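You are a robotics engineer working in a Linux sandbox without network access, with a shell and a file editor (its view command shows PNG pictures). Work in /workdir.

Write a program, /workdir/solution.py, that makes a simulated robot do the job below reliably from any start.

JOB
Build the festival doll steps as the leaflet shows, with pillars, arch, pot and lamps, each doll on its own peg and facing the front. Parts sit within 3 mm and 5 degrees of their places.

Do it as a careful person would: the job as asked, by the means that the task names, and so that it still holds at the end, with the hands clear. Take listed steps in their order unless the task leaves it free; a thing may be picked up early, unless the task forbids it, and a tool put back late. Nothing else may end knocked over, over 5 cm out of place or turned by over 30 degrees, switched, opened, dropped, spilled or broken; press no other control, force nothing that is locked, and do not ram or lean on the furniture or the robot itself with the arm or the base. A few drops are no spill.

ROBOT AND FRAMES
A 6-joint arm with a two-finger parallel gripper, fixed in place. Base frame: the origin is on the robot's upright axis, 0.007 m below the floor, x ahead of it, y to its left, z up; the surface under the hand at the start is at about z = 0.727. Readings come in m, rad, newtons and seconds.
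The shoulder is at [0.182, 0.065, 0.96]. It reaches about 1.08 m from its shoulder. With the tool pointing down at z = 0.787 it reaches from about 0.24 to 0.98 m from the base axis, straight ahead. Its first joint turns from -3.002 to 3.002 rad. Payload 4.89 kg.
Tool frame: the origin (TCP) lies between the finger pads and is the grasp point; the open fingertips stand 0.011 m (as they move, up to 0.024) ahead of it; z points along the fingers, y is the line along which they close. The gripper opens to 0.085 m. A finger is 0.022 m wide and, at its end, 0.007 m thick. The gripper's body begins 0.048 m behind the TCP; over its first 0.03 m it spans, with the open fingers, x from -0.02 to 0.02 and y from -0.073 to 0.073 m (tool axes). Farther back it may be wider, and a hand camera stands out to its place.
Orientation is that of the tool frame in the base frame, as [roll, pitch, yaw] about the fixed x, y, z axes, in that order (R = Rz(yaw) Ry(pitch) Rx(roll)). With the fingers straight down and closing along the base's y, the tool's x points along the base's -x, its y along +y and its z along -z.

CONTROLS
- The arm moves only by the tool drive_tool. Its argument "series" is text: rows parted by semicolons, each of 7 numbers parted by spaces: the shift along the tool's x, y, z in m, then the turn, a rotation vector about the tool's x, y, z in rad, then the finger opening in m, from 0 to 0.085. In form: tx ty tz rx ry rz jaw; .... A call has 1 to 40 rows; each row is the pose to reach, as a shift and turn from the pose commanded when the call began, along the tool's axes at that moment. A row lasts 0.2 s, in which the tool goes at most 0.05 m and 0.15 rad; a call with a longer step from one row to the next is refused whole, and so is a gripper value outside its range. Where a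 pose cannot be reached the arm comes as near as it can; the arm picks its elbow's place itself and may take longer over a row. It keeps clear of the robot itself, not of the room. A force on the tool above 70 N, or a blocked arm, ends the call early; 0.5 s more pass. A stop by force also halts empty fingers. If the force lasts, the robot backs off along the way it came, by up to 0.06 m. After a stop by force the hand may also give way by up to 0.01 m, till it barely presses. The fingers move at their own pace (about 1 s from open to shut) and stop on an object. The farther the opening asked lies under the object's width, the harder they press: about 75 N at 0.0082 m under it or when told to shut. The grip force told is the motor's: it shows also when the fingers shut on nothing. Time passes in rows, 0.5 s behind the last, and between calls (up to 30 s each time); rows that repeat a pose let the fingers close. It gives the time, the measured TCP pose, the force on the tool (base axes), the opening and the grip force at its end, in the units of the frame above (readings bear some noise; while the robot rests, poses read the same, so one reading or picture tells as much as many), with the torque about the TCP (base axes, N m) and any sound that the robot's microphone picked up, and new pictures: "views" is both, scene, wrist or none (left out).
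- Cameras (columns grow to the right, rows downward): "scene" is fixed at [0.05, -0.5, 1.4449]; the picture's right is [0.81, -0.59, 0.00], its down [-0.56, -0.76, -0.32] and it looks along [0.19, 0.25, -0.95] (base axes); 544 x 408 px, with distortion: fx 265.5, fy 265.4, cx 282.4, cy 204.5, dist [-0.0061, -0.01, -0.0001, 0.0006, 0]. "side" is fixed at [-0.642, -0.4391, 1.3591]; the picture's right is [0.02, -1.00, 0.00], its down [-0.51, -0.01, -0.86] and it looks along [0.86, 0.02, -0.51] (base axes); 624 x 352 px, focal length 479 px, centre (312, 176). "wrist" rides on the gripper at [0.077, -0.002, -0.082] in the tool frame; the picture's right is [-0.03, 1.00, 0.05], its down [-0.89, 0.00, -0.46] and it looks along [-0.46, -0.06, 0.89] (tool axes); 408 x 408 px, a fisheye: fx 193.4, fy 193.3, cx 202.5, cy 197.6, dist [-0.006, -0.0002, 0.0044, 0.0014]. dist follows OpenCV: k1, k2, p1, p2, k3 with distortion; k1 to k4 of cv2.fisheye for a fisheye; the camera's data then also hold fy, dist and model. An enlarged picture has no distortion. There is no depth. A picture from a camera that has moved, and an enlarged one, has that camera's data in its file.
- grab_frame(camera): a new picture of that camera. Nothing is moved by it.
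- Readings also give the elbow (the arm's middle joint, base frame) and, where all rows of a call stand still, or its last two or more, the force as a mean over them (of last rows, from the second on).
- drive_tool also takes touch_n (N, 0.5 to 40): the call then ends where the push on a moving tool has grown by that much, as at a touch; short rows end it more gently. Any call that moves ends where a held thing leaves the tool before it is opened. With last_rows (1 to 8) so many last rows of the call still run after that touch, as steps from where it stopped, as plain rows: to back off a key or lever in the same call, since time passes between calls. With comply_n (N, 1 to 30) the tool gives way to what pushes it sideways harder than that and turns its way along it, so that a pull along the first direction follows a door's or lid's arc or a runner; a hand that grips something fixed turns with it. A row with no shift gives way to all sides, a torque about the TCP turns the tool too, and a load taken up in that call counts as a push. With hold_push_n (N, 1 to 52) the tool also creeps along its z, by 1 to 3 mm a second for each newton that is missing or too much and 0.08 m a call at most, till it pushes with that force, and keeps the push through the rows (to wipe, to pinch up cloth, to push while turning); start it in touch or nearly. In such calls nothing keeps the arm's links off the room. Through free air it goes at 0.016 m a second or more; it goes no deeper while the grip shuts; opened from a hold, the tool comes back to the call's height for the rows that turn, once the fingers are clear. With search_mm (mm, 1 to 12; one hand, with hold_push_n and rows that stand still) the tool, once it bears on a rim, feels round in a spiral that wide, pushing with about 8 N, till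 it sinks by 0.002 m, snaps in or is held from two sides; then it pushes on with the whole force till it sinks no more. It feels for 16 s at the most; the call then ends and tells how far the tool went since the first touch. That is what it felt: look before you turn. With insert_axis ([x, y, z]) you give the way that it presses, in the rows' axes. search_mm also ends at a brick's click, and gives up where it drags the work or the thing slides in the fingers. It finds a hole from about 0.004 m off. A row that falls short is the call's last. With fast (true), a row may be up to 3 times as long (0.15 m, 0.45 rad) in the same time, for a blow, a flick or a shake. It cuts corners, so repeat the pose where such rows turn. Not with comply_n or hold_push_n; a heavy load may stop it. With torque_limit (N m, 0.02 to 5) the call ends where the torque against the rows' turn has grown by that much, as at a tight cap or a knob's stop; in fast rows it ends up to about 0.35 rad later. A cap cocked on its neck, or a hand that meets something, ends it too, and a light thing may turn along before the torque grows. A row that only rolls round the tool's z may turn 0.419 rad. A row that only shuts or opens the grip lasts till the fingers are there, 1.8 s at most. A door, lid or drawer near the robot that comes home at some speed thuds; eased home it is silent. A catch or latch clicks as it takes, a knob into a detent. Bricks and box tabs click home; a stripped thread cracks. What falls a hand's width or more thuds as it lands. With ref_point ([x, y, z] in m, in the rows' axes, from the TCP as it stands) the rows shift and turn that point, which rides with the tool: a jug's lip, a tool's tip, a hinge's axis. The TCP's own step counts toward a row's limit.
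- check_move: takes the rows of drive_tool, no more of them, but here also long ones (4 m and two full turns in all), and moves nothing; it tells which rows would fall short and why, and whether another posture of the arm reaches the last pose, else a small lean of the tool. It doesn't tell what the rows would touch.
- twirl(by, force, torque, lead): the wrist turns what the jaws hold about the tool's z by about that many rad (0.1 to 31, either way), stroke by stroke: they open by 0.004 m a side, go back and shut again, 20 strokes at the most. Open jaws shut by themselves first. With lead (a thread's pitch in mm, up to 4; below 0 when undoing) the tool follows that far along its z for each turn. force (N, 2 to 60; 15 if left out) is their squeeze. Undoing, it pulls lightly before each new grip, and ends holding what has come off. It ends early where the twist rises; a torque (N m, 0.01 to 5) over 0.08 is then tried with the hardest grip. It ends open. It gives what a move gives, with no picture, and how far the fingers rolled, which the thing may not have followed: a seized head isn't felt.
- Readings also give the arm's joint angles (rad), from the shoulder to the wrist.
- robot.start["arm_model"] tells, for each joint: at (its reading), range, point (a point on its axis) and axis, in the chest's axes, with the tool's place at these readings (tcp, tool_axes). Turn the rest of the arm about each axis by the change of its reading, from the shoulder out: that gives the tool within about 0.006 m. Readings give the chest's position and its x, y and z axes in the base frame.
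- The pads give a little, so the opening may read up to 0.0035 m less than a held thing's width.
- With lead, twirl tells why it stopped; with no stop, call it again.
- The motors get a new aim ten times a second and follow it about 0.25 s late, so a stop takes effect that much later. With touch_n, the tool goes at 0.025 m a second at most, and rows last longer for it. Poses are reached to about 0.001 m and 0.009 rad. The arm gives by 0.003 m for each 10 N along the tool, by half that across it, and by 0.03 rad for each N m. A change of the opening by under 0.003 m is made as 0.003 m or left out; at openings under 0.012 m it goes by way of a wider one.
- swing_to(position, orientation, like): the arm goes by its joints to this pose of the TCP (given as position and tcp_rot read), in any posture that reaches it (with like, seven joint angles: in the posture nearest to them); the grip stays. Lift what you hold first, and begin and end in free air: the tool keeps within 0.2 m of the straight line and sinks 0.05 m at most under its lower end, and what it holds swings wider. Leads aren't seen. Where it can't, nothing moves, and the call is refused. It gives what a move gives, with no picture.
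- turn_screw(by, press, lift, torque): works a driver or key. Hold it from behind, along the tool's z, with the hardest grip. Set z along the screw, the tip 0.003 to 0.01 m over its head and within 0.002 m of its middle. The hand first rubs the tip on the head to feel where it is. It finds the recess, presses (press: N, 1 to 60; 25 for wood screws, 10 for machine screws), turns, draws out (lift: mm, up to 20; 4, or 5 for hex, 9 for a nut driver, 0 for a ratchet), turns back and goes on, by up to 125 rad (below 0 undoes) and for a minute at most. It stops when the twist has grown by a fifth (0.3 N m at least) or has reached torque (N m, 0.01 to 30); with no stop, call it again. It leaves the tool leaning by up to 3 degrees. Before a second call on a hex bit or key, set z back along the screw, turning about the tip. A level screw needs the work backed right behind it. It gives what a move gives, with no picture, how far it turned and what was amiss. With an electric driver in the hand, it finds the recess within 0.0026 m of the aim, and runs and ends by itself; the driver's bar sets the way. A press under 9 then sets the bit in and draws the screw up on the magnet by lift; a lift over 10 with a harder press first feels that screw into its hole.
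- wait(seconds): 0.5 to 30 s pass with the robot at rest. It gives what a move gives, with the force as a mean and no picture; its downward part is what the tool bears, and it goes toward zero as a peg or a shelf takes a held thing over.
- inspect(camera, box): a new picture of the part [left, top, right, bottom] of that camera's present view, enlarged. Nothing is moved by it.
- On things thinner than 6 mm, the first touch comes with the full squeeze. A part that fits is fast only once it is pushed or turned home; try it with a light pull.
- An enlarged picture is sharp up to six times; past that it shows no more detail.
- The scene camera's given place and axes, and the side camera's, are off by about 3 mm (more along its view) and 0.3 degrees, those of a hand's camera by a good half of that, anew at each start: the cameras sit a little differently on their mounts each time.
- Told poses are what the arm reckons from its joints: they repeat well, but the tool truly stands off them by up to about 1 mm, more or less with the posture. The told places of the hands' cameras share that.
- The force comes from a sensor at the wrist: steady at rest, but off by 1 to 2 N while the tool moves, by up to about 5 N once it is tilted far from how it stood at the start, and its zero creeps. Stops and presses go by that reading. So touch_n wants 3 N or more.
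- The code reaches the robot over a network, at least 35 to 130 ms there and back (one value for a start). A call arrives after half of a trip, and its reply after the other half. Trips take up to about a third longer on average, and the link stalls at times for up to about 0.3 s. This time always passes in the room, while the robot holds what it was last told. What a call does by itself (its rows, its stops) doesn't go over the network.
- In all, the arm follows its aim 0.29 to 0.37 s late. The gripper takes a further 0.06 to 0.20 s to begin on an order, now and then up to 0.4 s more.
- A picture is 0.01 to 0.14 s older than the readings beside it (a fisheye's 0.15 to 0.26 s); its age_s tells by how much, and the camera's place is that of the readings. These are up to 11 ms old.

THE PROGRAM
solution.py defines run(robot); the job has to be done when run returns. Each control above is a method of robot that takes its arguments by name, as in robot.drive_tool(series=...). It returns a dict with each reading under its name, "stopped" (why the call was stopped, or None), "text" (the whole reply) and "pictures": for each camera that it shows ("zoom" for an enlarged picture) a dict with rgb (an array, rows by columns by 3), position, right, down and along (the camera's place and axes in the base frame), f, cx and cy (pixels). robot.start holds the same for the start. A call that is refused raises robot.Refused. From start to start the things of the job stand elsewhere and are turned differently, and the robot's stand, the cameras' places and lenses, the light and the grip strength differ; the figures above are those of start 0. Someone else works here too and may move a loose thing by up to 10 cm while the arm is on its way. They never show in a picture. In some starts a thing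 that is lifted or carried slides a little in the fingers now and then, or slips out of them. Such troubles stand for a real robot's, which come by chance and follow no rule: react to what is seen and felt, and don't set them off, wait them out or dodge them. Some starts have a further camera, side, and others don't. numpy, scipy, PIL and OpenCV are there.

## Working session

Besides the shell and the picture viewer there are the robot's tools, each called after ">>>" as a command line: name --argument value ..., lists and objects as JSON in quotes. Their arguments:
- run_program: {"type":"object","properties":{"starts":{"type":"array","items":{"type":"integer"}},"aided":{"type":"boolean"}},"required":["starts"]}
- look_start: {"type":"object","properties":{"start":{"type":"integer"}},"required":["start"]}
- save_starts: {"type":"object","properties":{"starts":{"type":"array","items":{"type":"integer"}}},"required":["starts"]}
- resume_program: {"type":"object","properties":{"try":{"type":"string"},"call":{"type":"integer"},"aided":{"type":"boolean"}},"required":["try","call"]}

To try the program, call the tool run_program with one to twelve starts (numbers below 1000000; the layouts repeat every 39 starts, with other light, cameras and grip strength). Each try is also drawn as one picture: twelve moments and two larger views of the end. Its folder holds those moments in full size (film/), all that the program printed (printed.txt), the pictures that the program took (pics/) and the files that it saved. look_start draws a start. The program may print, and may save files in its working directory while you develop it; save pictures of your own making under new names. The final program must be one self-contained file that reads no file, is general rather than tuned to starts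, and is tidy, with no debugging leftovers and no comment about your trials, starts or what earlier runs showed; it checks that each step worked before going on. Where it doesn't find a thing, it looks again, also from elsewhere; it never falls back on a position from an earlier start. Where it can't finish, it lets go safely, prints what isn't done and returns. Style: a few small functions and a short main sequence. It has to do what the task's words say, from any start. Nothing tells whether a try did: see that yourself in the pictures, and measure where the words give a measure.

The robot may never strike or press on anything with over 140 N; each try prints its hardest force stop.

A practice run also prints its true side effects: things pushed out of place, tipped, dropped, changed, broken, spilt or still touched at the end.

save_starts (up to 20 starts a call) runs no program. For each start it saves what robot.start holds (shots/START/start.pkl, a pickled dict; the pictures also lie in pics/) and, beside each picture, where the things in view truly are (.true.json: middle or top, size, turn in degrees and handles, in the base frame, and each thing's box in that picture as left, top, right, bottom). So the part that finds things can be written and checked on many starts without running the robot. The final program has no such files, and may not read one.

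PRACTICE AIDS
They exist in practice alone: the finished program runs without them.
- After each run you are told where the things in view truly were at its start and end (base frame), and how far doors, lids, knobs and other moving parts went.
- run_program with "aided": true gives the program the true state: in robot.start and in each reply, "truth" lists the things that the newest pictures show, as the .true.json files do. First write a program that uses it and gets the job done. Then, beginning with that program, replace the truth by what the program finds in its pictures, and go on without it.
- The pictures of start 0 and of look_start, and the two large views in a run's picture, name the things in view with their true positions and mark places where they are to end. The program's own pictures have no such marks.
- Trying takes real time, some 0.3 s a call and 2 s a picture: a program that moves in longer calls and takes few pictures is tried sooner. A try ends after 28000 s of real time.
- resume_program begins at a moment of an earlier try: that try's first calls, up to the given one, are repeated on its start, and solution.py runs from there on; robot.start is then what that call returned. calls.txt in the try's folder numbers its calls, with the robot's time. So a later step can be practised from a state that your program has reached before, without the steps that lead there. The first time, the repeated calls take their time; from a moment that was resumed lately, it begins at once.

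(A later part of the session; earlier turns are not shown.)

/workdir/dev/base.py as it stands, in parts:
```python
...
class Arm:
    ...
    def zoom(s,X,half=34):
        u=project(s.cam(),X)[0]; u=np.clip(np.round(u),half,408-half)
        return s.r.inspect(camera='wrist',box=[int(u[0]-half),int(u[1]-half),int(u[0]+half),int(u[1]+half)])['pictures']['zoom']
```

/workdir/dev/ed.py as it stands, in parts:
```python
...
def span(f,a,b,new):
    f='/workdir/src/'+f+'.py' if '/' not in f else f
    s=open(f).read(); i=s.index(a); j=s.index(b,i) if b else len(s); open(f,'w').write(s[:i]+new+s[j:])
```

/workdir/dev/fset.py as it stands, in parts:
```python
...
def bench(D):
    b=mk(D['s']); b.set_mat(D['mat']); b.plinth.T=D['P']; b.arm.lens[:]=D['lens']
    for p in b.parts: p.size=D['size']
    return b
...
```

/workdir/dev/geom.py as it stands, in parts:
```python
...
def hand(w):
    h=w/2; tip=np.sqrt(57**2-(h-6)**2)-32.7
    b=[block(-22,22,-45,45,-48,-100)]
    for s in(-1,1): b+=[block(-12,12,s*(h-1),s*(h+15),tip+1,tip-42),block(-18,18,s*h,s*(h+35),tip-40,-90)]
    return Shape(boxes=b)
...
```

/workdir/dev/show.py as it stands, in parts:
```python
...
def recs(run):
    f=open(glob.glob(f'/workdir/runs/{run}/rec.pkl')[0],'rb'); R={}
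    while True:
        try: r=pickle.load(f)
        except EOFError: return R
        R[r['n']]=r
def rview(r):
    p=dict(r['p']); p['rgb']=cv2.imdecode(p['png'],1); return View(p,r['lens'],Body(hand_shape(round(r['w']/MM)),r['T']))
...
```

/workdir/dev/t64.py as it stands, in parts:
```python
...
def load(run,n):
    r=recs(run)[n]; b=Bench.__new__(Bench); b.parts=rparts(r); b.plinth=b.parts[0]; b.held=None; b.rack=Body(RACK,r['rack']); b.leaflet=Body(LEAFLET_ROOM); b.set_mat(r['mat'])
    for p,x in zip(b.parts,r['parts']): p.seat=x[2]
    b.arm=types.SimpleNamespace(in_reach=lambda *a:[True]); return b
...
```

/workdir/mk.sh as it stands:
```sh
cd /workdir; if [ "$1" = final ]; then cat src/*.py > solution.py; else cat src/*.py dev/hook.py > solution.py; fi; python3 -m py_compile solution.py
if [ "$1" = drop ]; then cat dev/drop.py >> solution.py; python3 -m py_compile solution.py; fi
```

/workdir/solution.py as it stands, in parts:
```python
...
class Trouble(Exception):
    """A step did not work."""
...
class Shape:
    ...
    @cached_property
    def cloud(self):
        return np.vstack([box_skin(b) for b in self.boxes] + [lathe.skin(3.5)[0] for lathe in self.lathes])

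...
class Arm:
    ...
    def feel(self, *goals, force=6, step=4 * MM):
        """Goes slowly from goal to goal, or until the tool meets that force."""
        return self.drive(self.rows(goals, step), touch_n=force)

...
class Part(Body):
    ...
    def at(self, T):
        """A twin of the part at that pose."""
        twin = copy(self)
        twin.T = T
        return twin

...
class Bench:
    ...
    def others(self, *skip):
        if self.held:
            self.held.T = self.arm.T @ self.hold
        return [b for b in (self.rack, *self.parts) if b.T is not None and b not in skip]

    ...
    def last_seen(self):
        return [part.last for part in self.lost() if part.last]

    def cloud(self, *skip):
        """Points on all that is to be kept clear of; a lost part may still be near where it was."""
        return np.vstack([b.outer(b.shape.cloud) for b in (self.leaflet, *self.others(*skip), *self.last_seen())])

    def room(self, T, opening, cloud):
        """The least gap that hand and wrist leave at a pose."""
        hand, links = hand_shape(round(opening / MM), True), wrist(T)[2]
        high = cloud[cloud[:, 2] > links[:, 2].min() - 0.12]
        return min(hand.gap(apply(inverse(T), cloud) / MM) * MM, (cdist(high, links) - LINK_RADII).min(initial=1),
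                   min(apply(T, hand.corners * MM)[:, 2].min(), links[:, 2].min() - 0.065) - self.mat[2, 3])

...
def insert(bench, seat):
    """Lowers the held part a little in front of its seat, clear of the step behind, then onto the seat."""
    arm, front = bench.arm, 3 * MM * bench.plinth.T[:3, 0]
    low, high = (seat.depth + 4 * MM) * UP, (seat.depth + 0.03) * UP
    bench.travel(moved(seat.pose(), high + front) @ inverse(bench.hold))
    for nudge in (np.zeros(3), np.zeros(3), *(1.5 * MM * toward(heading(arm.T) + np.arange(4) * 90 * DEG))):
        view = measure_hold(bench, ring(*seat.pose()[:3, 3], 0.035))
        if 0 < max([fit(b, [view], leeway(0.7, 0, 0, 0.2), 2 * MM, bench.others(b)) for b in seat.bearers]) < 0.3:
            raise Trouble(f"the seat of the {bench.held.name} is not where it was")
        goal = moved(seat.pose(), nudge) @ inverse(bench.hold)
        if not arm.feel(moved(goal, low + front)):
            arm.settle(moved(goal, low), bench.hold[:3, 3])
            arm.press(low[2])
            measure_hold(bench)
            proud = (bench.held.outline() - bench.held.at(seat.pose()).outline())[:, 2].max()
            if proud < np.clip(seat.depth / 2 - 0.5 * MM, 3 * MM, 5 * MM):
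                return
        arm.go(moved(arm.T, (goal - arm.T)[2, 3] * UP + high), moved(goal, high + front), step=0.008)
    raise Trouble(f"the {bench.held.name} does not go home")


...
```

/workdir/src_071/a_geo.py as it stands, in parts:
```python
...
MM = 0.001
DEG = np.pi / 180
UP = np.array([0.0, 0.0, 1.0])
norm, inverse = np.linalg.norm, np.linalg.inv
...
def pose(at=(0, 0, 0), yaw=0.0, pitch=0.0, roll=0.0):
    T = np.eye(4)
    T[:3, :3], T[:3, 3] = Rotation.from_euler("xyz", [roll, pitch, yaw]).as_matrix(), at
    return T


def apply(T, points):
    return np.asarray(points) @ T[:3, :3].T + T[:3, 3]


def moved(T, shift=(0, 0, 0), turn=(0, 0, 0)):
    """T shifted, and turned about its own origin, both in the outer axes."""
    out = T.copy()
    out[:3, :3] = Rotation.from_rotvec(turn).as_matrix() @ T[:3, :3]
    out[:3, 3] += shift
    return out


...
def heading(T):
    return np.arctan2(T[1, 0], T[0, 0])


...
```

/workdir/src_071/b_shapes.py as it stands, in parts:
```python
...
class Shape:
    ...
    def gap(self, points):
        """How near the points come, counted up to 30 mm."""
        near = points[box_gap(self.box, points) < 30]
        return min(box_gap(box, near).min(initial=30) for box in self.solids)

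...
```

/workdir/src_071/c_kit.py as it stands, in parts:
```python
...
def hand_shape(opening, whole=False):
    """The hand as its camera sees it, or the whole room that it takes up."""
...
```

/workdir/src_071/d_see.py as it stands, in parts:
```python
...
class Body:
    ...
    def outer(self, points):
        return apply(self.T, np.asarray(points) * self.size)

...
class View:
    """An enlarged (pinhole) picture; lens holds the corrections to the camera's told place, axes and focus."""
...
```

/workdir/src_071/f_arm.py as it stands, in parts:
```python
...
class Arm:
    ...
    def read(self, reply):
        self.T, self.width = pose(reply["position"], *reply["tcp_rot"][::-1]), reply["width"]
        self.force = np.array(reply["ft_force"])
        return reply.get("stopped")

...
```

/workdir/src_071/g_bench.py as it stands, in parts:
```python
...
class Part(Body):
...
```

View /workdir/v/b.png

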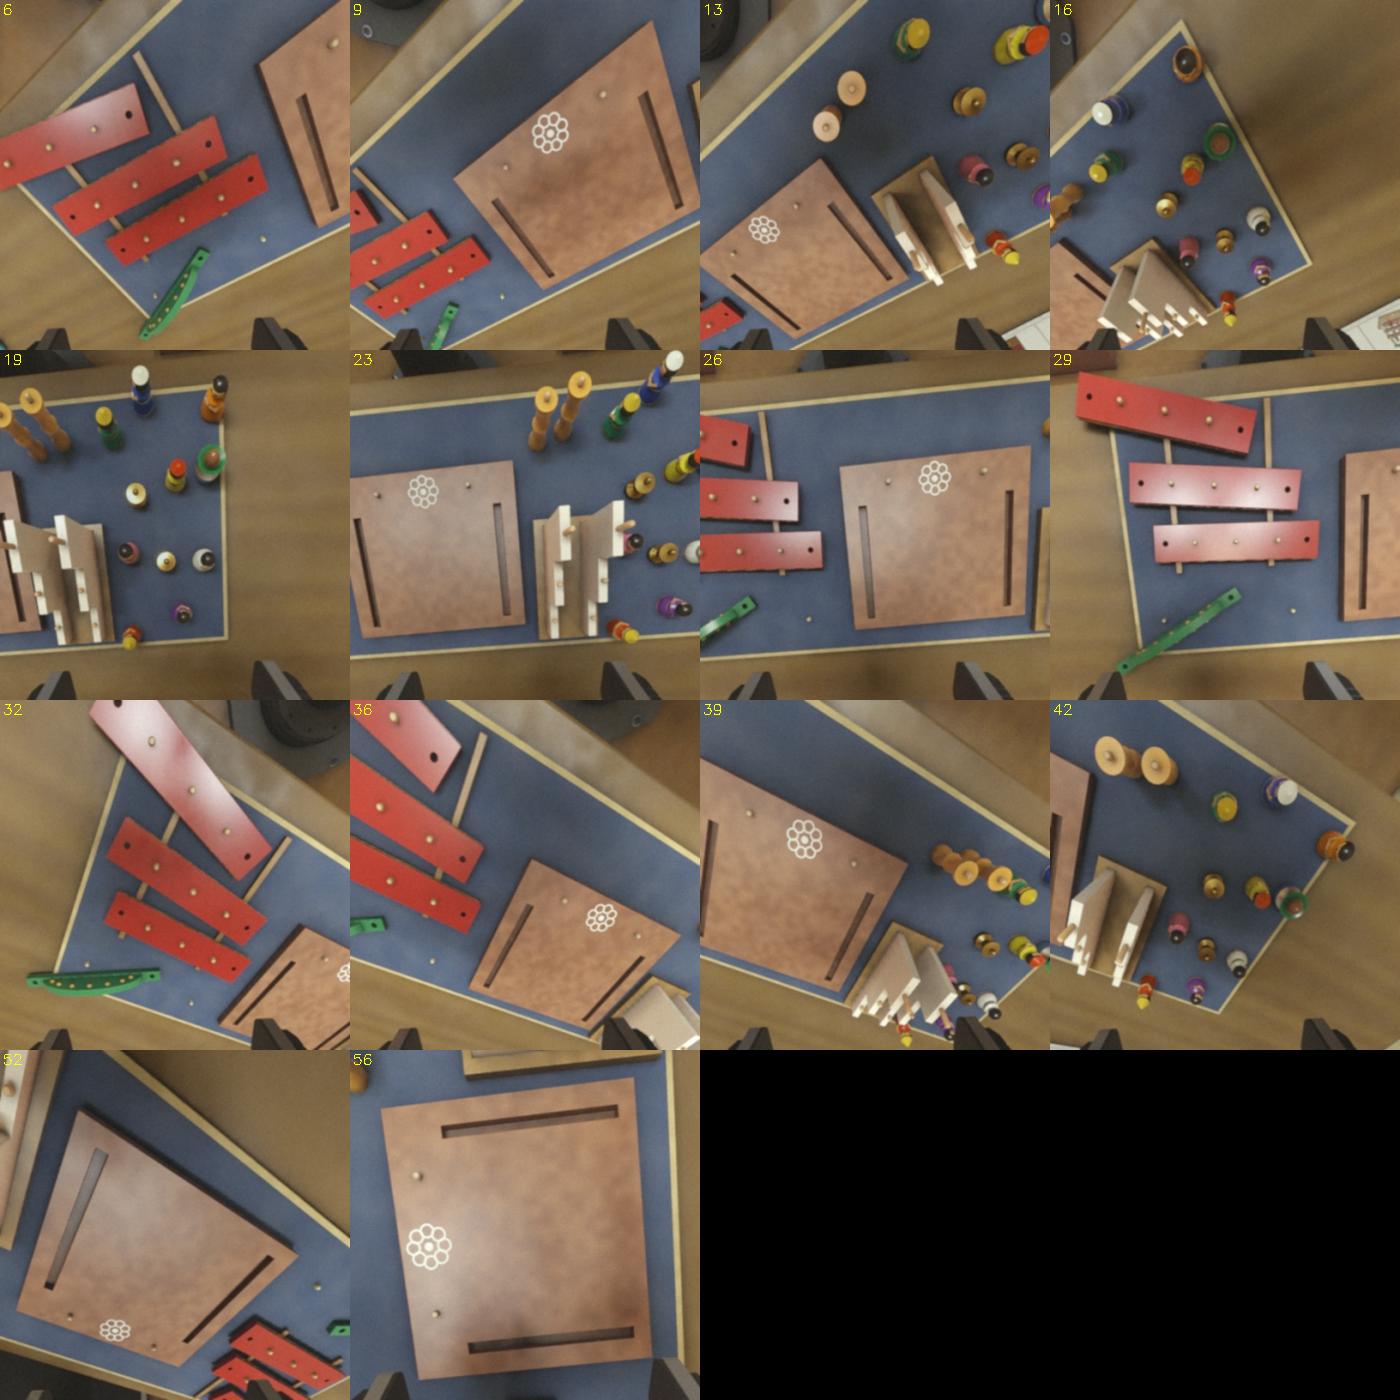

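View /workdir/v/a.png

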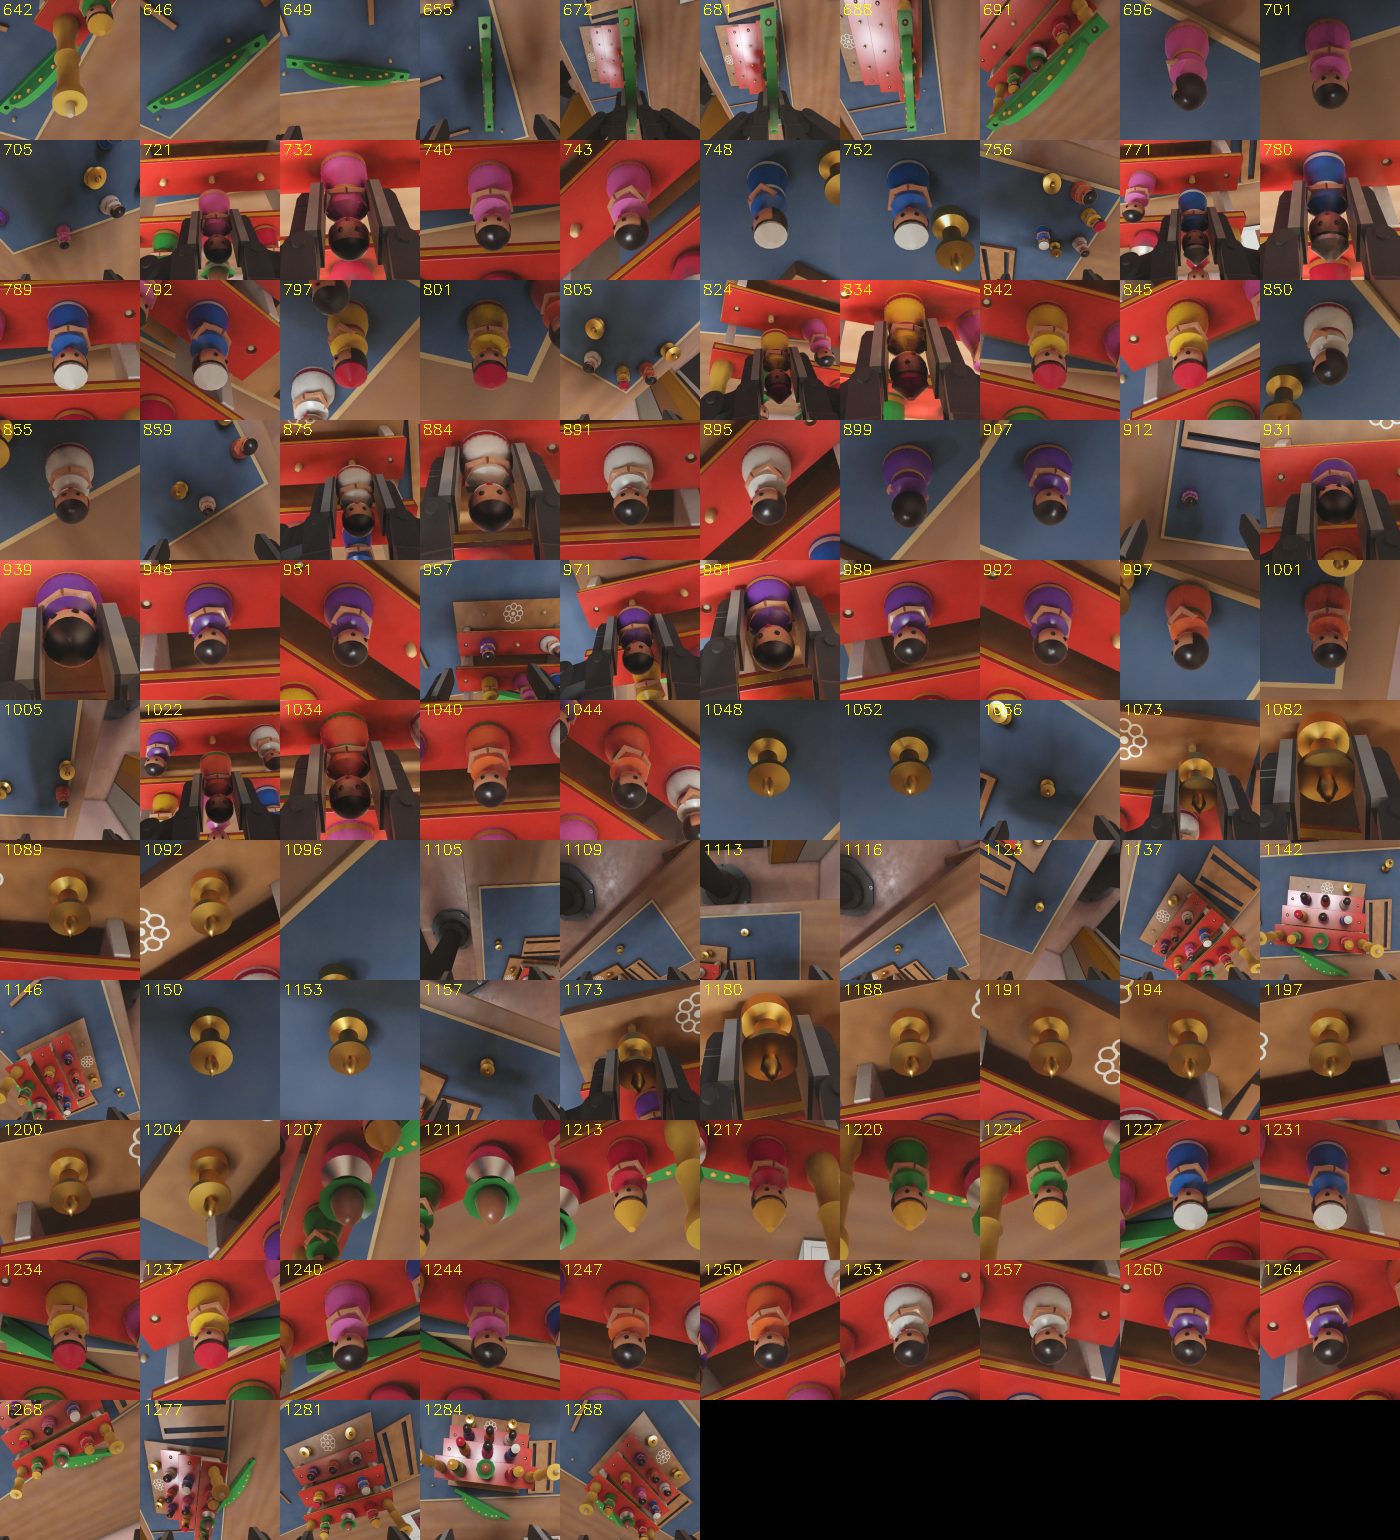

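```bash
cd /workdir && cat > dev/t71.py <<'EOF'
from dev.show import *
import os
run='071_start263'
F=sorted((int(os.path.basename(f).split('_')[0]),f) for f in glob.glob(f'runs/{run}/pics/*zoom.png'))
T=[int(float(l.split()[1])) for l in open(f'runs/{run}/calls.txt') if 'inspect' in l]; F={t:f for t,(n,f) in zip(T,F)}
def V(f):
    p=json.load(open(f[:-3]+'json')); p['rgb']=cv2.imread(f)[...,::-1]; return View(p)
r=recs('061_start251')[5]; mount=inverse(r['T'])@rview(r).told
arch=Part('arch',pose((0.4605,-0.335,0.9505),36*DEG),0.985*MM); c=arch.outer(arch.shape.cloud)
for t in (732,780,834,884,939,981,1034):
    H=V(F[t]).told@inverse(mount); hand=hand_shape(37,True)
    print(t,H[:3,3].round(3),'yaw %.0f lean %.0f'%(heading(H)/DEG-126,-np.arcsin(H[2,0])/DEG),[round(hand.gap(apply(inverse(moved(H,z*UP)),c)/MM)) for z in np.arange(0,.15,.015)])
EOF
./py dev/t71.py; grep -n "inspect" runs/071_start263/calls.txt | awk '$2>925 && $2<960' | tr '\n' ' '; grep -h PICK runs/0[456]*/log.txt | grep -v "side\|tread\|arch\|pillar" | awk '$4=="bring"{print $3,$8}' | sort | uniq -c | awk '{printf "%s:%s=%s ",$2,$3,$1}'
```

```text
732 [ 0.42 -0.29  0.86] yaw -6 lean 9 [9, 10, 12, 12, 21, 30, 30, 30, 30, 30]
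780 [ 0.464 -0.258  0.86 ] yaw -6 lean 9 [10, 11, 13, 15, 22, 30, 30, 30, 30, 30]
834 [ 0.376 -0.326  0.859] yaw 14 lean 9 [3, 3, 7, 15, 23, 23, 26, 29, 28, 30]
884 [ 0.437 -0.221  0.808] yaw -6 lean -6 [30, 30, 29, 30, 30, 30, 30, 30, 30, 30]
939 [ 0.354 -0.29   0.832] yaw -7 lean -22 [0, 0, 0, 0, 0, 0, 5, 11, 22, 30]
981 [ 0.35  -0.283  0.808] yaw -16 lean -6 [30, 30, 30, 30, 30, 30, 30, 30, 30, 30]
1034 [ 0.392 -0.251  0.821] yaw -6 lean 9 [30, 30, 30, 30, 30, 30, 30, 30, 30, 30]
555:555 931.1 s inspect 559:559 939.0 s inspect 564:564 948.3 s inspect 567:567 951.9 s inspect 572:572 957.4 s inspect blue:15=18 green:-0=4 green:15=15 lamp:-0=33 lamp:-15=2 lamp:15=1 orange:-0=1 orange:15=17 pink:15=17 pink:25=1 pot:-0=19 purple:-0=15 purple:15=4 purple:25=2 red:-0=5 red:15=15 white:-0=15 white:15=5 yellow:15=16 yellow:25=2 
```

>>> save_starts --starts '[263,257]'

```text
shots/263: start.pkl, pics/000_scene.true.json, pics/000_wrist.true.json, pics/000_side.true.json
shots/257: start.pkl, pics/000_scene.true.json, pics/000_wrist.true.json, pics/000_side.true.json
```

```bash
cd /workdir && python3 - <<'EOF'
s=open('dev/t71.py').read()
s=s.replace("r=recs('061_start251')[5]; mount=inverse(r['T'])@rview(r).told","st=pickle.load(open('shots/263/start.pkl','rb')); mount=inverse(pose(st['position'],*st['tcp_rot'][::-1]))@View(st['pictures']['wrist']).T")
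open('dev/t71.py','w').write(s)
EOF
./py dev/t71.py; cat dev/lib.py | head -40; ls dev | tr '\n' ' '
```

```text
732 [ 0.429 -0.292  0.868] yaw 0 lean 15 [13, 16, 16, 21, 30, 30, 30, 28, 28, 30]
780 [ 0.473 -0.26   0.868] yaw 0 lean 15 [14, 17, 17, 23, 30, 30, 30, 28, 29, 30]
834 [ 0.385 -0.324  0.867] yaw 20 lean 15 [9, 11, 15, 15, 16, 19, 22, 20, 21, 24]
884 [ 0.447 -0.224  0.815] yaw 0 lean 0 [30, 30, 30, 30, 30, 30, 30, 30, 30, 30]
939 [ 0.365 -0.294  0.835] yaw -0 lean -16 [0, 0, 0, 0, 0, 2, 6, 14, 28, 30]
981 [ 0.359 -0.288  0.814] yaw -10 lean 0 [30, 30, 30, 30, 30, 30, 30, 30, 30, 30]
1034 [ 0.401 -0.253  0.829] yaw 0 lean 15 [30, 30, 30, 30, 30, 30, 30, 30, 30, 30]
from dev.util import mont,pickle,json,rect
import sys,glob,time
for f in sorted(glob.glob('/workdir/src/*.py')): exec(compile(open(f).read(),f,'exec'))
def mkview(d,lens=None,w=85):
    T=np.eye(4);T[:3,:3]=d['tR'];T[:3,3]=d['tp']
    return View(d,lens,Body(hand_shape(w),T))
def draw(v,bodies,k=2):
    im=cv2.resize(v.rgb.astype(np.uint8)[...,::-1],None,fx=k,fy=k,interpolation=cv2.INTER_CUBIC)
    for b in bodies:
        t=Traces(b,v,[o for o in bodies if o is not b],0.001)
        if not len(t.points): continue
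        _,s=t.pull(np.zeros(len(t.uv)),0.25*MM)
        for u,q in zip(t.uv,s): cv2.circle(im,tuple(int(x) for x in ((u+.5)*k-.5)*16),10,(0,255,0) if q>0.5 else (0,0,255),-1,cv2.LINE_AA,4)
    return im
def kind(t):
    n=t['name'].split(); return n[0] if n[-1]=='doll' else n[-1]
def tbody(t,size):
    k=kind(t); return Body(KIT[k],pose([*t['centre'][:2],t['foot_top_z'][0]],(t['yaw']-(0 if k in('tread','arch') else 90))*DEG),size)
def load9(s,run='009'):
    S=pickle.load(open(f'runs/{run}_start{s}/data.pkl','rb'))
    S['t']=json.load(open(f'shots/{s}/pics/000_scene.true.json'))['things']
    S['V']=lambda tag,lens:[View(p,lens,Body(hand_shape(w/MM),T)) for g,p,T,w in S['pics'] if g in tag]
    return S
class R: pass
def bench9(s,run='012'):
    S=load9(s,run); r=R(); r.start=S['start']; b=Bench(r); b.arm.lens[:]=S['lens']; b.plinth.T=S['P']; b.set_mat(S['mat2'])
    for p in b.parts: p.size=S['size']
    return S,b
archeval.pkl archholds.pkl base.py drop.py drops.py e40.py e41.py e42.py e43.py e44.py e70.py e71.py e72.py e73.py e74.py e75.py e76.py e77.py e78.py e79.py e80.py e81.py e82.py e83.py e84.py e85.py ed.py err.py face.py fin.py fset.pkl fset.py geom.py hook.py hset.pkl layouts.pkl lib.py mont.py moves.py noroom.pkl ortho0.py p1.py p2.py p3.py p4.py res.py seq.py shift.py show.py slide0.pkl slide1.pkl slides.py sum.py t1.py t10.py t11.py t12.py t13.py t14.py t15.py t16.py t17.py t18.py t19.py t2.py t20.py t21.py t22.py t23.py t24.py t25.py t26.py t27.py t28.py t3.py t4.py t5.py t6.py t60.py t61.py t62.py t63.py t64.py t65.py t66.py t67.py t68.py t69.py t7.py t70.py t71.py t72.py t73.py t74.py t75.py t76.py t77.py t8.py t9.py tm.py tones.pkl tp.py tune.py twist.py util.py 
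```

```bash
cd /workdir && grep -h " hold " runs/0[3-6]*/log.txt | grep -v "side\|tread\|arch\|pillar" | sed 's/.*hold //; s/\[[0-9]*\] q0.*final//' | tr -d '[]' | awk '{n++; if ($7>2.5||$7<-2.5) print} END{print n}' | tail -12; cat > dev/e86.py <<'EOF'
from dev.ed import *
span('g_bench','    def cloud(self','    def room(','''    def cloud(self, *skip):
        """Points on all that is to be kept clear of; a lost part may be near where it was, and the arch sways."""
        swayed = [self.arch.at(self.arch.T @ pose((0, y * MM, 0))) for y in (-4, 4) if self.arch.seat]
        bodies = self.leaflet, *self.others(*skip), *self.last_seen(), *swayed
        return np.vstack([body.outer(body.shape.cloud) for body in bodies])

''')
sub('h_build','''        if not arm.feel(moved(goal, low + front)):
''','''        if bench.arch.seat and bench.room(goal, bench.opening, bench.cloud(bench.held)) <= 0:
            raise Trouble(f"the {bench.held.name} has slid so that the hand has no room at its seat")
        if not arm.feel(moved(goal, low + front)):
''')
EOF
python3 -m dev.e86 && awk 'length>120' src/*.py; sh mk.sh; cat >> solution.py <<'EOF'
def build(b): raise Trouble('end of this test')
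EOF
```

```text
white  q0.93 1.4 0.1 10.4 -0.4 3.3 0.1
white  q0.94 -1.6 -0.0 6.0 0.4 2.9 0.6
pink  q0.86 -0.2 0.4 -0.7 0.0 9.4 0.1
purple  q0.96 4.8 0.3 7.3 -0.1 7.3 -0.0
1368
```

>>> run_program --starts '[257]' --aided true

```text
start 257: the program ran to its end; ended at 233 s after 126 calls; force stops 0; side effects: none; picture: runs/073_start257/film.png
truly, at the start (base frame, m): doll steps plinth middle [0.446, -0.344, 0.749], turned -134.0 degrees; white stepped side middle [0.587, -0.269, 0.809], turned 45.0 degrees; white stepped side middle [0.621, -0.235, 0.809], turned 45.0 degrees; red tread middle [0.097, -0.461, 0.753], turned 29.0 degrees; red tread middle [0.193, -0.484, 0.753], turned 38.0 degrees; red tread middle [0.258, -0.516, 0.753], turned 42.0 degrees; gold pillar middle [0.459, -0.15, 0.783], turned 79.0 degrees; gold pillar middle [0.475, -0.121, 0.783], turned -178.0 degrees; green arch middle [0.276, -0.662, 0.759], turned -106.0 degrees; white doll middle [0.71, -0.113, 0.76], turned 89.0 degrees; orange doll middle [0.596, 0.026, 0.763], turned -8.0 degrees; purple doll middle [0.736, -0.187, 0.76], turned 177.0 degrees; blue doll middle [0.527, -0.024, 0.765], turned -79.0 degrees; pink doll middle [0.627, -0.172, 0.764], turned 23.0 degrees; yellow doll middle [0.616, -0.064, 0.765], turned -152.0 degrees; red doll middle [0.703, -0.256, 0.769], turned -75.0 degrees
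truly, at the end (base frame, m): doll steps plinth middle [0.446, -0.344, 0.749], turned -134.0 degrees; white stepped side middle [0.587, -0.269, 0.809], turned 45.0 degrees; white stepped side middle [0.621, -0.235, 0.809], turned 45.0 degrees; red tread middle [0.097, -0.461, 0.753], turned 29.0 degrees; red tread middle [0.193, -0.484, 0.753], turned 38.0 degrees; red tread middle [0.258, -0.516, 0.753], turned 42.0 degrees; gold pillar middle [0.459, -0.15, 0.783], turned 79.0 degrees; gold pillar middle [0.475, -0.121, 0.783], turned -178.0 degrees; green arch middle [0.276, -0.662, 0.759], turned -106.0 degrees; white doll middle [0.71, -0.113, 0.76], turned 89.0 degrees; orange doll middle [0.596, 0.026, 0.763], turned -8.0 degrees; purple doll middle [0.736, -0.187, 0.76], turned 177.0 degrees; blue doll middle [0.527, -0.024, 0.765], turned -79.0 degrees; pink doll middle [0.627, -0.172, 0.764], turned 23.0 degrees; yellow doll middle [0.616, -0.064, 0.765], turned -152.0 degrees; red doll middle [0.703, -0.256, 0.769], turned -75.0 degrees
Not finished: end of this test. Not in place: side, side, tread, tread, tread, arch, pillar, pillar, lamp, lamp, pot, red, green, blue, yellow, pink, orange, white, purple
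real 238 s, cpu 68 s, 40 views
```

```bash
cd /workdir; ls; ls runs/073_start257 | head -30; wc -l src/*; cat runs/073_start257/printed.txt | head -40
```

```text
__pycache__
dev
final_040.py
final_060.py
final_071.py
log.txt
mk.sh
pics
py
rec.pkl
runs
shots
solution.py
src
src_022
src_030
src_037
src_039
src_040
src_050
src_058
src_060
src_071
start0
v
calls.txt
film
film.png
log.txt
pics
printed.txt
rec.pkl
solution.py
track.pkl
   72 src/a_geo.py
  174 src/b_shapes.py
   83 src/c_kit.py
  148 src/d_see.py
  209 src/e_find.py
  159 src/f_arm.py
  294 src/g_bench.py
  398 src/h_build.py
 1537 total
Not finished: end of this test. Not in place: side, side, tread, tread, tread, arch, pillar, pillar, lamp, lamp, pot, red, green, blue, yellow, pink, orange, white, purple
real 238 s, cpu 68 s, 40 views
```

```bash
cd /workdir; cat src/g_bench*
```

```text
# ---------------------------------------------------------------- what stands where

ELBOW_ROOM = 0.58  # how far from the mat's middle the elbow may stand out into the unseen room behind the robot


class Part(Body):
    def __init__(self, name, T=None, size=KIT_SIZE):
        super().__init__(KIT[name], T, size)
        self.name, self.seat, self.last, self.dropped, self.tried = name, None, None, False, []
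        self.palette, self.least_match = dict(PALETTE), 0.11

    def at(self, T):
        """A twin of the part at that pose."""
        twin = copy(self)
        twin.T = T
        return twin

    def learn_colours(self, views, others):
        colours, names = seen_colours(self, views, others)
        self.palette.update({name: np.median(colours[names == name], 0) for name in set(names)})
        self.least_match = 0.155

    def lose(self):
        self.T, self.last = None, self.at(self.T)

    def outline(self):
        return self.outer(self.shape.corners)

    def overlaps(self, body):
        core = self.outer([self.shape.box.mean(0) * (1, 1, k) for k in (0.4, 0.8)])
        return body.shape.gap(body.inner(core)) < 1

    def fallen(self):
        return tilt(self.T) > 25 * DEG


class Bench:
    """The parts on the mat, and the moves and looks that keep clear of them."""

    def __init__(self, robot):
        self.arm, self.opening = Arm(robot), OPEN
        self.mat = self.held = self.hold = self.taken_from = None
        self.parts = [Part(name) for name in KIT for _ in range(COUNTS.get(name, 1))]
        self.plinth, self.arch = (part for part in self.parts if part.name in ("plinth", "arch"))
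        self.rack, self.leaflet = Body(RACK), Body(LEAFLET_ROOM)

    def others(self, *skip):
        if self.held:
            self.held.T = self.arm.T @ self.hold
        return [b for b in (self.rack, *self.parts) if b.T is not None and b not in skip]

    def lost(self):
        return [part for part in self.parts if part.T is None]

    def last_seen(self):
        return [part.last for part in self.lost() if part.last]

    def cloud(self, *skip):
        """Points on all that is to be kept clear of; a lost part may be near where it was, and the arch sways."""
        swayed = [self.arch.at(self.arch.T @ pose((0, y * MM, 0))) for y in (-4, 4) if self.arch.seat]
        bodies = self.leaflet, *self.others(*skip), *self.last_seen(), *swayed
        return np.vstack([body.outer(body.shape.cloud) for body in bodies])

    def room(self, T, opening, cloud):
        """The least gap that hand and wrist leave at a pose."""
        hand, links = hand_shape(round(opening / MM), True), wrist(T)[2]
        high = cloud[cloud[:, 2] > links[:, 2].min() - 0.12]
        return min(hand.gap(apply(inverse(T), cloud) / MM) * MM, (cdist(high, links) - LINK_RADII).min(initial=1),
                   min(apply(T, hand.corners * MM)[:, 2].min(), links[:, 2].min() - 0.065) - self.mat[2, 3])

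    def elbow_room(self, T):
        return ELBOW_ROOM - apply(inverse(self.mat), elbow(T))[1]

    def passable(self, T, cloud):
        if self.held:
            load = self.held.at(T @ self.hold)
            if load.shape.gap(load.inner(cloud)) < 29 or load.outline()[:, 2].min() < self.mat[2, 3] + 0.025:
                return False
        openings = [self.arm.width] + [OPEN] * (not self.held and self.arm.width < OPEN - MM)
        return all(self.room(T, opening, cloud) > 15 * MM for opening in openings)

    def lifted(self, T, cloud):
        """The lowest pose at or over T where the hand, with what it holds, is well clear of everything."""
        while not self.passable(T, cloud):
            T = moved(T, 0.015 * UP)
        return T

    def route(self, goal):
        """A low, free way to the goal, bowed outward or inward if need be; None if the arm can't go there."""
        start, cloud = self.arm.T, self.cloud(self.held)
        floor = np.median([start[2, 3], goal[2, 3], self.mat[2, 3] + 0.15])
        if self.held:
            floor = self.mat[2, 3] + 0.27 if self.lost() else min(start[2, 3], goal[2, 3])
        A, B = (moved(T, (floor - T[2, 3]) * UP) for T in (start, goal))
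        straight = [A, *way(A, B, 0.035)]
        middle = straight[len(straight) // 2]
        for bow in (0, 0.06, 0.12, 0.2, -0.1, -0.2):
            bend = moved(middle, bow * outward(middle))
            line = [start, *way(A, bend, 0.036), *way(bend, B, 0.036)[:-1], goal]
            heights, k = np.array([self.lifted(T, cloud)[2, 3] for T in line]), np.arange(len(line))
            heights = (heights - 0.03 * np.maximum(abs(k - k[:, None]) - 1, 0)).max(1)
            line = [moved(T, (z - T[2, 3]) * UP) for T, z in zip(line, heights)]
            poses = [line[0], *line, line[-1], goal]
            roomy = min(map(self.elbow_room, poses)) > min(self.elbow_room(line[0]) - 0.01, 0)
            if roomy and all(self.arm.in_reach(*poses)):
                return poses
        return None

    def travel(self, goal):
        route = self.route(goal)
        if route is None:
            raise Trouble("there is no free way")
        self.arm.go(*route)

    def watch(self, points, yaw, slant=40 * DEG, distance=0.24, lean=0.0, screens=()):
        """Looks at the points from the side of yaw, or from the nearest side that is free and not behind a screen."""
        def usable(T):
            return (reachable(T) and self.elbow_room(T) > 0.01 and self.passable(T, cloud)
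                    and not any(body.hides(target[None], (T @ self.arm.mount)[:3, 3]) for body in screens))

        target, cloud = (points.min(0) + points.max(0)) / 2, self.cloud(self.held)
        changes = product(np.arange(-12, 12) * 15 * DEG, np.arange(0, 0.25, 0.04))
        poses = (self.arm.viewpoint(target, distance + more, yaw + turn, slant, lean)
                 for turn, more in sorted(changes, key=lambda c: abs(c[0]) + 8 * c[1]))
        for T in islice(filter(usable, poses), 20):
            if route := self.route(T):
                self.arm.go(*route)
                return self.arm.look(points)
        raise Trouble("there is no free place to look from")

    def set_mat(self, T):
        """Takes this as the mat's pose, with y toward the robot, and leaves room for the leaflet behind it."""
        self.mat = T @ pose(yaw=np.pi * (T[:2, 1] @ T[:2, 3] > 0))
        self.leaflet.T = self.mat @ pose((0, -MAT[1] / 2 - 0.07, 0), roll=0.25)

    def stations(self):
        return list(apply(self.mat, [(x, 0, 0) for x in (-0.29, -0.1, 0.1, 0.29)]))

    def scan(self, places, turns):
        """Pictures of these places: at a slant from the robot's side, so turned; for turn 0, from above."""
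        self.arm.jaw = OPEN
        return [self.watch(ring(x, y, self.mat[2, 3], 0.19), heading(self.mat) + (90 + turn) * DEG,
                           (25 if turn else -5) * DEG, 0.37, (10 if turn else -15) * DEG)
                for turn in turns for x, y, _ in places[::1 if turn else -1]]

    def plinth_guesses(self, views):
        survey = Survey(views, self.mat, MAT + 0.14, 4 * MM)
        return [self.plinth.at(T) for yaw in range(0, 360, 90)
                for T in survey.sweep(self.plinth, pose(), np.arange(yaw, yaw + 90, 3) * DEG, 2)]

    def calibrate(self, views):
        """Measures the plinth from all round, and by it the kit's size and the camera's true place."""
        plinth, home = self.plinth, wrist(hand_pose(self.plinth.T[:3, 3], 0))[0] + np.pi
        more = [self.watch(plinth.outline(), home + turn * DEG, (lean + 15) * DEG, 0.3, lean * DEG)
                for turn, lean in zip(range(-135, 141, 55), (20, -20) * 3)]
        for _ in range(2):
            fit(plinth, views + more, leeway(3, 5, 0, 1) + [0.02] + [3 * MM] * 3 + [0.004] * 3 + [0], 5 * MM,
                lens=self.arm.lens)
        for part in self.parts:
            part.size = plinth.size
        mat = find_mat(views)
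        self.set_mat(moved(mat, (plinth.T[2, 3] - mat[2, 3]) * UP))

    def sunk(self, part):
        """Whether the part would reach into the table or the plinth."""
        points, core = part.outer(part.shape.cloud), self.plinth.shape.boxes[0] + [[3], [-3]]
        under = points[:, 2] < self.mat[2, 3] - 0.01
        return under.mean() > 0.05 or not box_gap(core, self.plinth.inner(points)).all()

    def match(self, part, views, spread, reach=6 * MM):
        """Fits a part to the views, and tells how well its edges and colours agree with them; over 1 counts as seen."""
        others, views = self.others(part), [view for view in views if view.shows(part.outline()).any()]
        if any(map(part.overlaps, others)) or colour_match(part, views, others) < 0.12:
            return 0.0
        quality, colour = fit(part, views, spread, reach, others), colour_match(part, views, others)
        colour = min(12 * colour, 2.45) if part.shape.boxes else colour / part.least_match
        shown = sum(view.shows(part.outer(part.shape.skin[0][::3]), others).mean() for view in views)
        return quality ** 2 * colour * min(shown / 1.5, 1) * (not self.sunk(part))

    def standing_guesses(self, survey, part):
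        """Places where something like this part stands on the mat, or for a tread lies on the battens."""
        side, tread = part.name == "side", part.name == "tread"
        yaws = np.arange(0, 360 if side else 180, 2) * DEG if part.shape.boxes else [0]
        rests = [pose(8 * part.size * UP, pitch=a * DEG) for a in (0, -5, 5)] if tread else [pose()]
        return [part.at(T) for rest in rests for T in survey.sweep(part, rest, yaws, 30 if side else 12)]

    def identify(self, guesses, views, spread):
        """Shares the guessed places out among the lost parts, so that all together they match best."""
        scores = {guess: self.match(guess, views, spread) * (1 + 0.05 * guess.T[2, 2]) for guess in guesses}
        guesses, places = sorted((g for g in guesses if scores[g] > 0.5), key=scores.get, reverse=True), {}
        for guess in guesses:
            places.setdefault(next(filter(guess.overlaps, places), guess), {}).setdefault(guess.name, guess)
        table = [[rivals.get(part.name) for rivals in places.values()] for part in self.lost()] or [[]]
        pairs = linear_sum_assignment([[scores.get(guess, 0) ** 0.5 for guess in row] for row in table], maximize=True)
        chosen = [table[i][j] for i, j in zip(*pairs)]
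        for guess in sorted(guesses, key=lambda g: g not in chosen):
            part = next((p for p in self.lost() if p.name == guess.name), None)
            if part and self.match(guess, views, spread, 3 * MM) > 1:
                part.T = guess.T

    def find_standing(self, survey):
        for kind in ("side", "tread", "arch", None):
            lost = [p for p in self.lost() if (p.name if p.shape.boxes else None) == kind]
            guesses = [g for part in {p.name: p for p in lost}.values() for g in self.standing_guesses(survey, part)]
            self.identify(guesses, survey.views, leeway(4, 1, 3 * (kind == "tread"), 2))
            if kind == "side" and sum(p.T is not None for p in lost) == 2:
                self.rack.T = moved(lost[0].T, (lost[1].T - lost[0].T)[:3, 3] / 2)

    def take_stock(self):
        """Finds the mat, the plinth on it, and then the loose parts."""
        views, spread = [], leeway(5, 8, 0, 3) + [0.03] + [0] * 7
        for turn in (30, 60, 45):
            scene = self.arm.robot.grab_frame(camera="scene")["pictures"]["scene"]
            self.set_mat(find_mat([View(scene), *views]))
            views = self.scan(self.stations(), (-turn, 0, turn))
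            quality, plinth = max(((fit(g, views, spread, 12 * MM, lens=self.arm.lens), g)
                                   for g in self.plinth_guesses(views)), key=lambda f: f[0], default=(0, None))
            if quality > 0.42:
                self.plinth.T, self.plinth.size = plinth.T, plinth.size
                self.calibrate(views)
                self.find_standing(Survey(views, self.mat, MAT + 0.2))
                for part in self.others(self.rack):
                    part.learn_colours(views, self.others(part))
                return self.find_lost()
        raise Trouble("the plinth was not found")

    def missing(self, views):
        """The loose parts that these views should show, and don't."""
        gone = []
        for part in self.parts[1:]:
            if part.T is not None and not part.seat:
                others, twin = self.others(part), part.at(part.T)
                showing = [view for view in views if view.shows(part.outer(part.shape.cloud[::7]), others).mean() > 0.6]
                if showing and fit(twin, showing, leeway(1, 0.5, 0.5, 0.5), 2 * MM, others) < 0.35:
                    gone.append(part)
        return gone

    def search(self, place):
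        """Looks for the lost parts round a place, where they may stand or lie anyhow."""
        views, centre = self.scan([place], (-90, -40, 0, 40, 90)), np.r_[place[:2], self.mat[2, 3]]
        for part in self.missing(views):
            part.lose()
        survey = Survey(views, pose(centre), (0.4, 0.4))
        guesses = [p.at(moved(p.T, -fall * MM * UP)) for p in self.last_seen() for fall in range(0, 61, 5)]
        ground = np.vstack([*survey.grid[::2, ::2], self.cloud()])
        ground = ground[norm(ground - centre, axis=1) < 0.2]
        for part in self.lost():
            guesses += self.standing_guesses(survey, part)
            guesses += [part.at(T) for T in hunt(part, views, self.others(), ground)]
        self.identify(guesses, views, leeway(4, 4, 4, 4))

    def find_lost(self):
        """Searches where the lost parts were last, then all over the mat, then farther off."""
        last = [part.outline().mean(0) for part in self.last_seen()]
        stations = sorted(self.stations(), key=lambda place: sum(norm(place - at) for at in last))
        for place in last + stations + [p for at in last for p in ring(*at, 0.16, 5)[1:]]:
            if self.lost():
                with suppress(Trouble):
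                    self.search(place)

    def follow_plinth(self):
        """Looks whether the plinth has been moved, with all that is built on it."""
        views, back = self.scan([self.plinth.T[:3, 3]], (-60, 0, 60)), inverse(self.plinth.T)
        built = sorted((p for p in self.parts if p.seat), key=lambda p: p.T[2, 3])
        for guess in (self.plinth.at(self.plinth.T), *self.plinth_guesses(views)):
            twins = [p.at(guess.T @ back @ p.T) for p in built]
            if fit(guess, views, leeway(3, 0, 0, 1), 8 * MM, twins) > 0.65:
                self.plinth.T = guess.T
                for part in built:
                    part.T = guess.T @ back @ part.T
                    if not part.seat.holds(part, 5 * DEG):
                        part.T = part.seat.pose()
                return

    def examine(self, part):
        """Measures a part from two sides, a doll also from its front."""
        yaws, views, others, doll = [], [], self.others(part), isinstance(part.shape, Doll)
        spread = leeway(3, 2, 3 if part.shape.boxes or part.fallen() else 1, 3)
        yaw, self.arm.jaw = heading(self.arm.T), OPEN
        while len(views) < 2 or (doll and len(views) < 3 and abs(wrap(yaw - np.array(yaws))).min() > 30 * DEG):
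            if part.shape.boxes:
                views.append(self.watch(part.outline(), yaw, 35 * DEG, 0.27, 15 * DEG))
            else:
                views.append(self.watch(part.outline(), yaw, (28 if part.fallen() else 40) * DEG, screens=others))
            yaws.append(heading(self.arm.T))
            if fit(part, views, spread, 6 * MM, others) < 0.5 and not part.seat:
                part.lose()
                raise Trouble(f"the {part.name} is not where it was")
            if doll:
                find_facing(part, views, others)
            front = wrap(heading(part.T) - yaws[-1]) if doll else wrist(self.arm.T)[1] / 9
            yaw = yaws[-1] + (np.copysign(max(abs(front), 45 * DEG), front) if len(views) < 2 else front)
```

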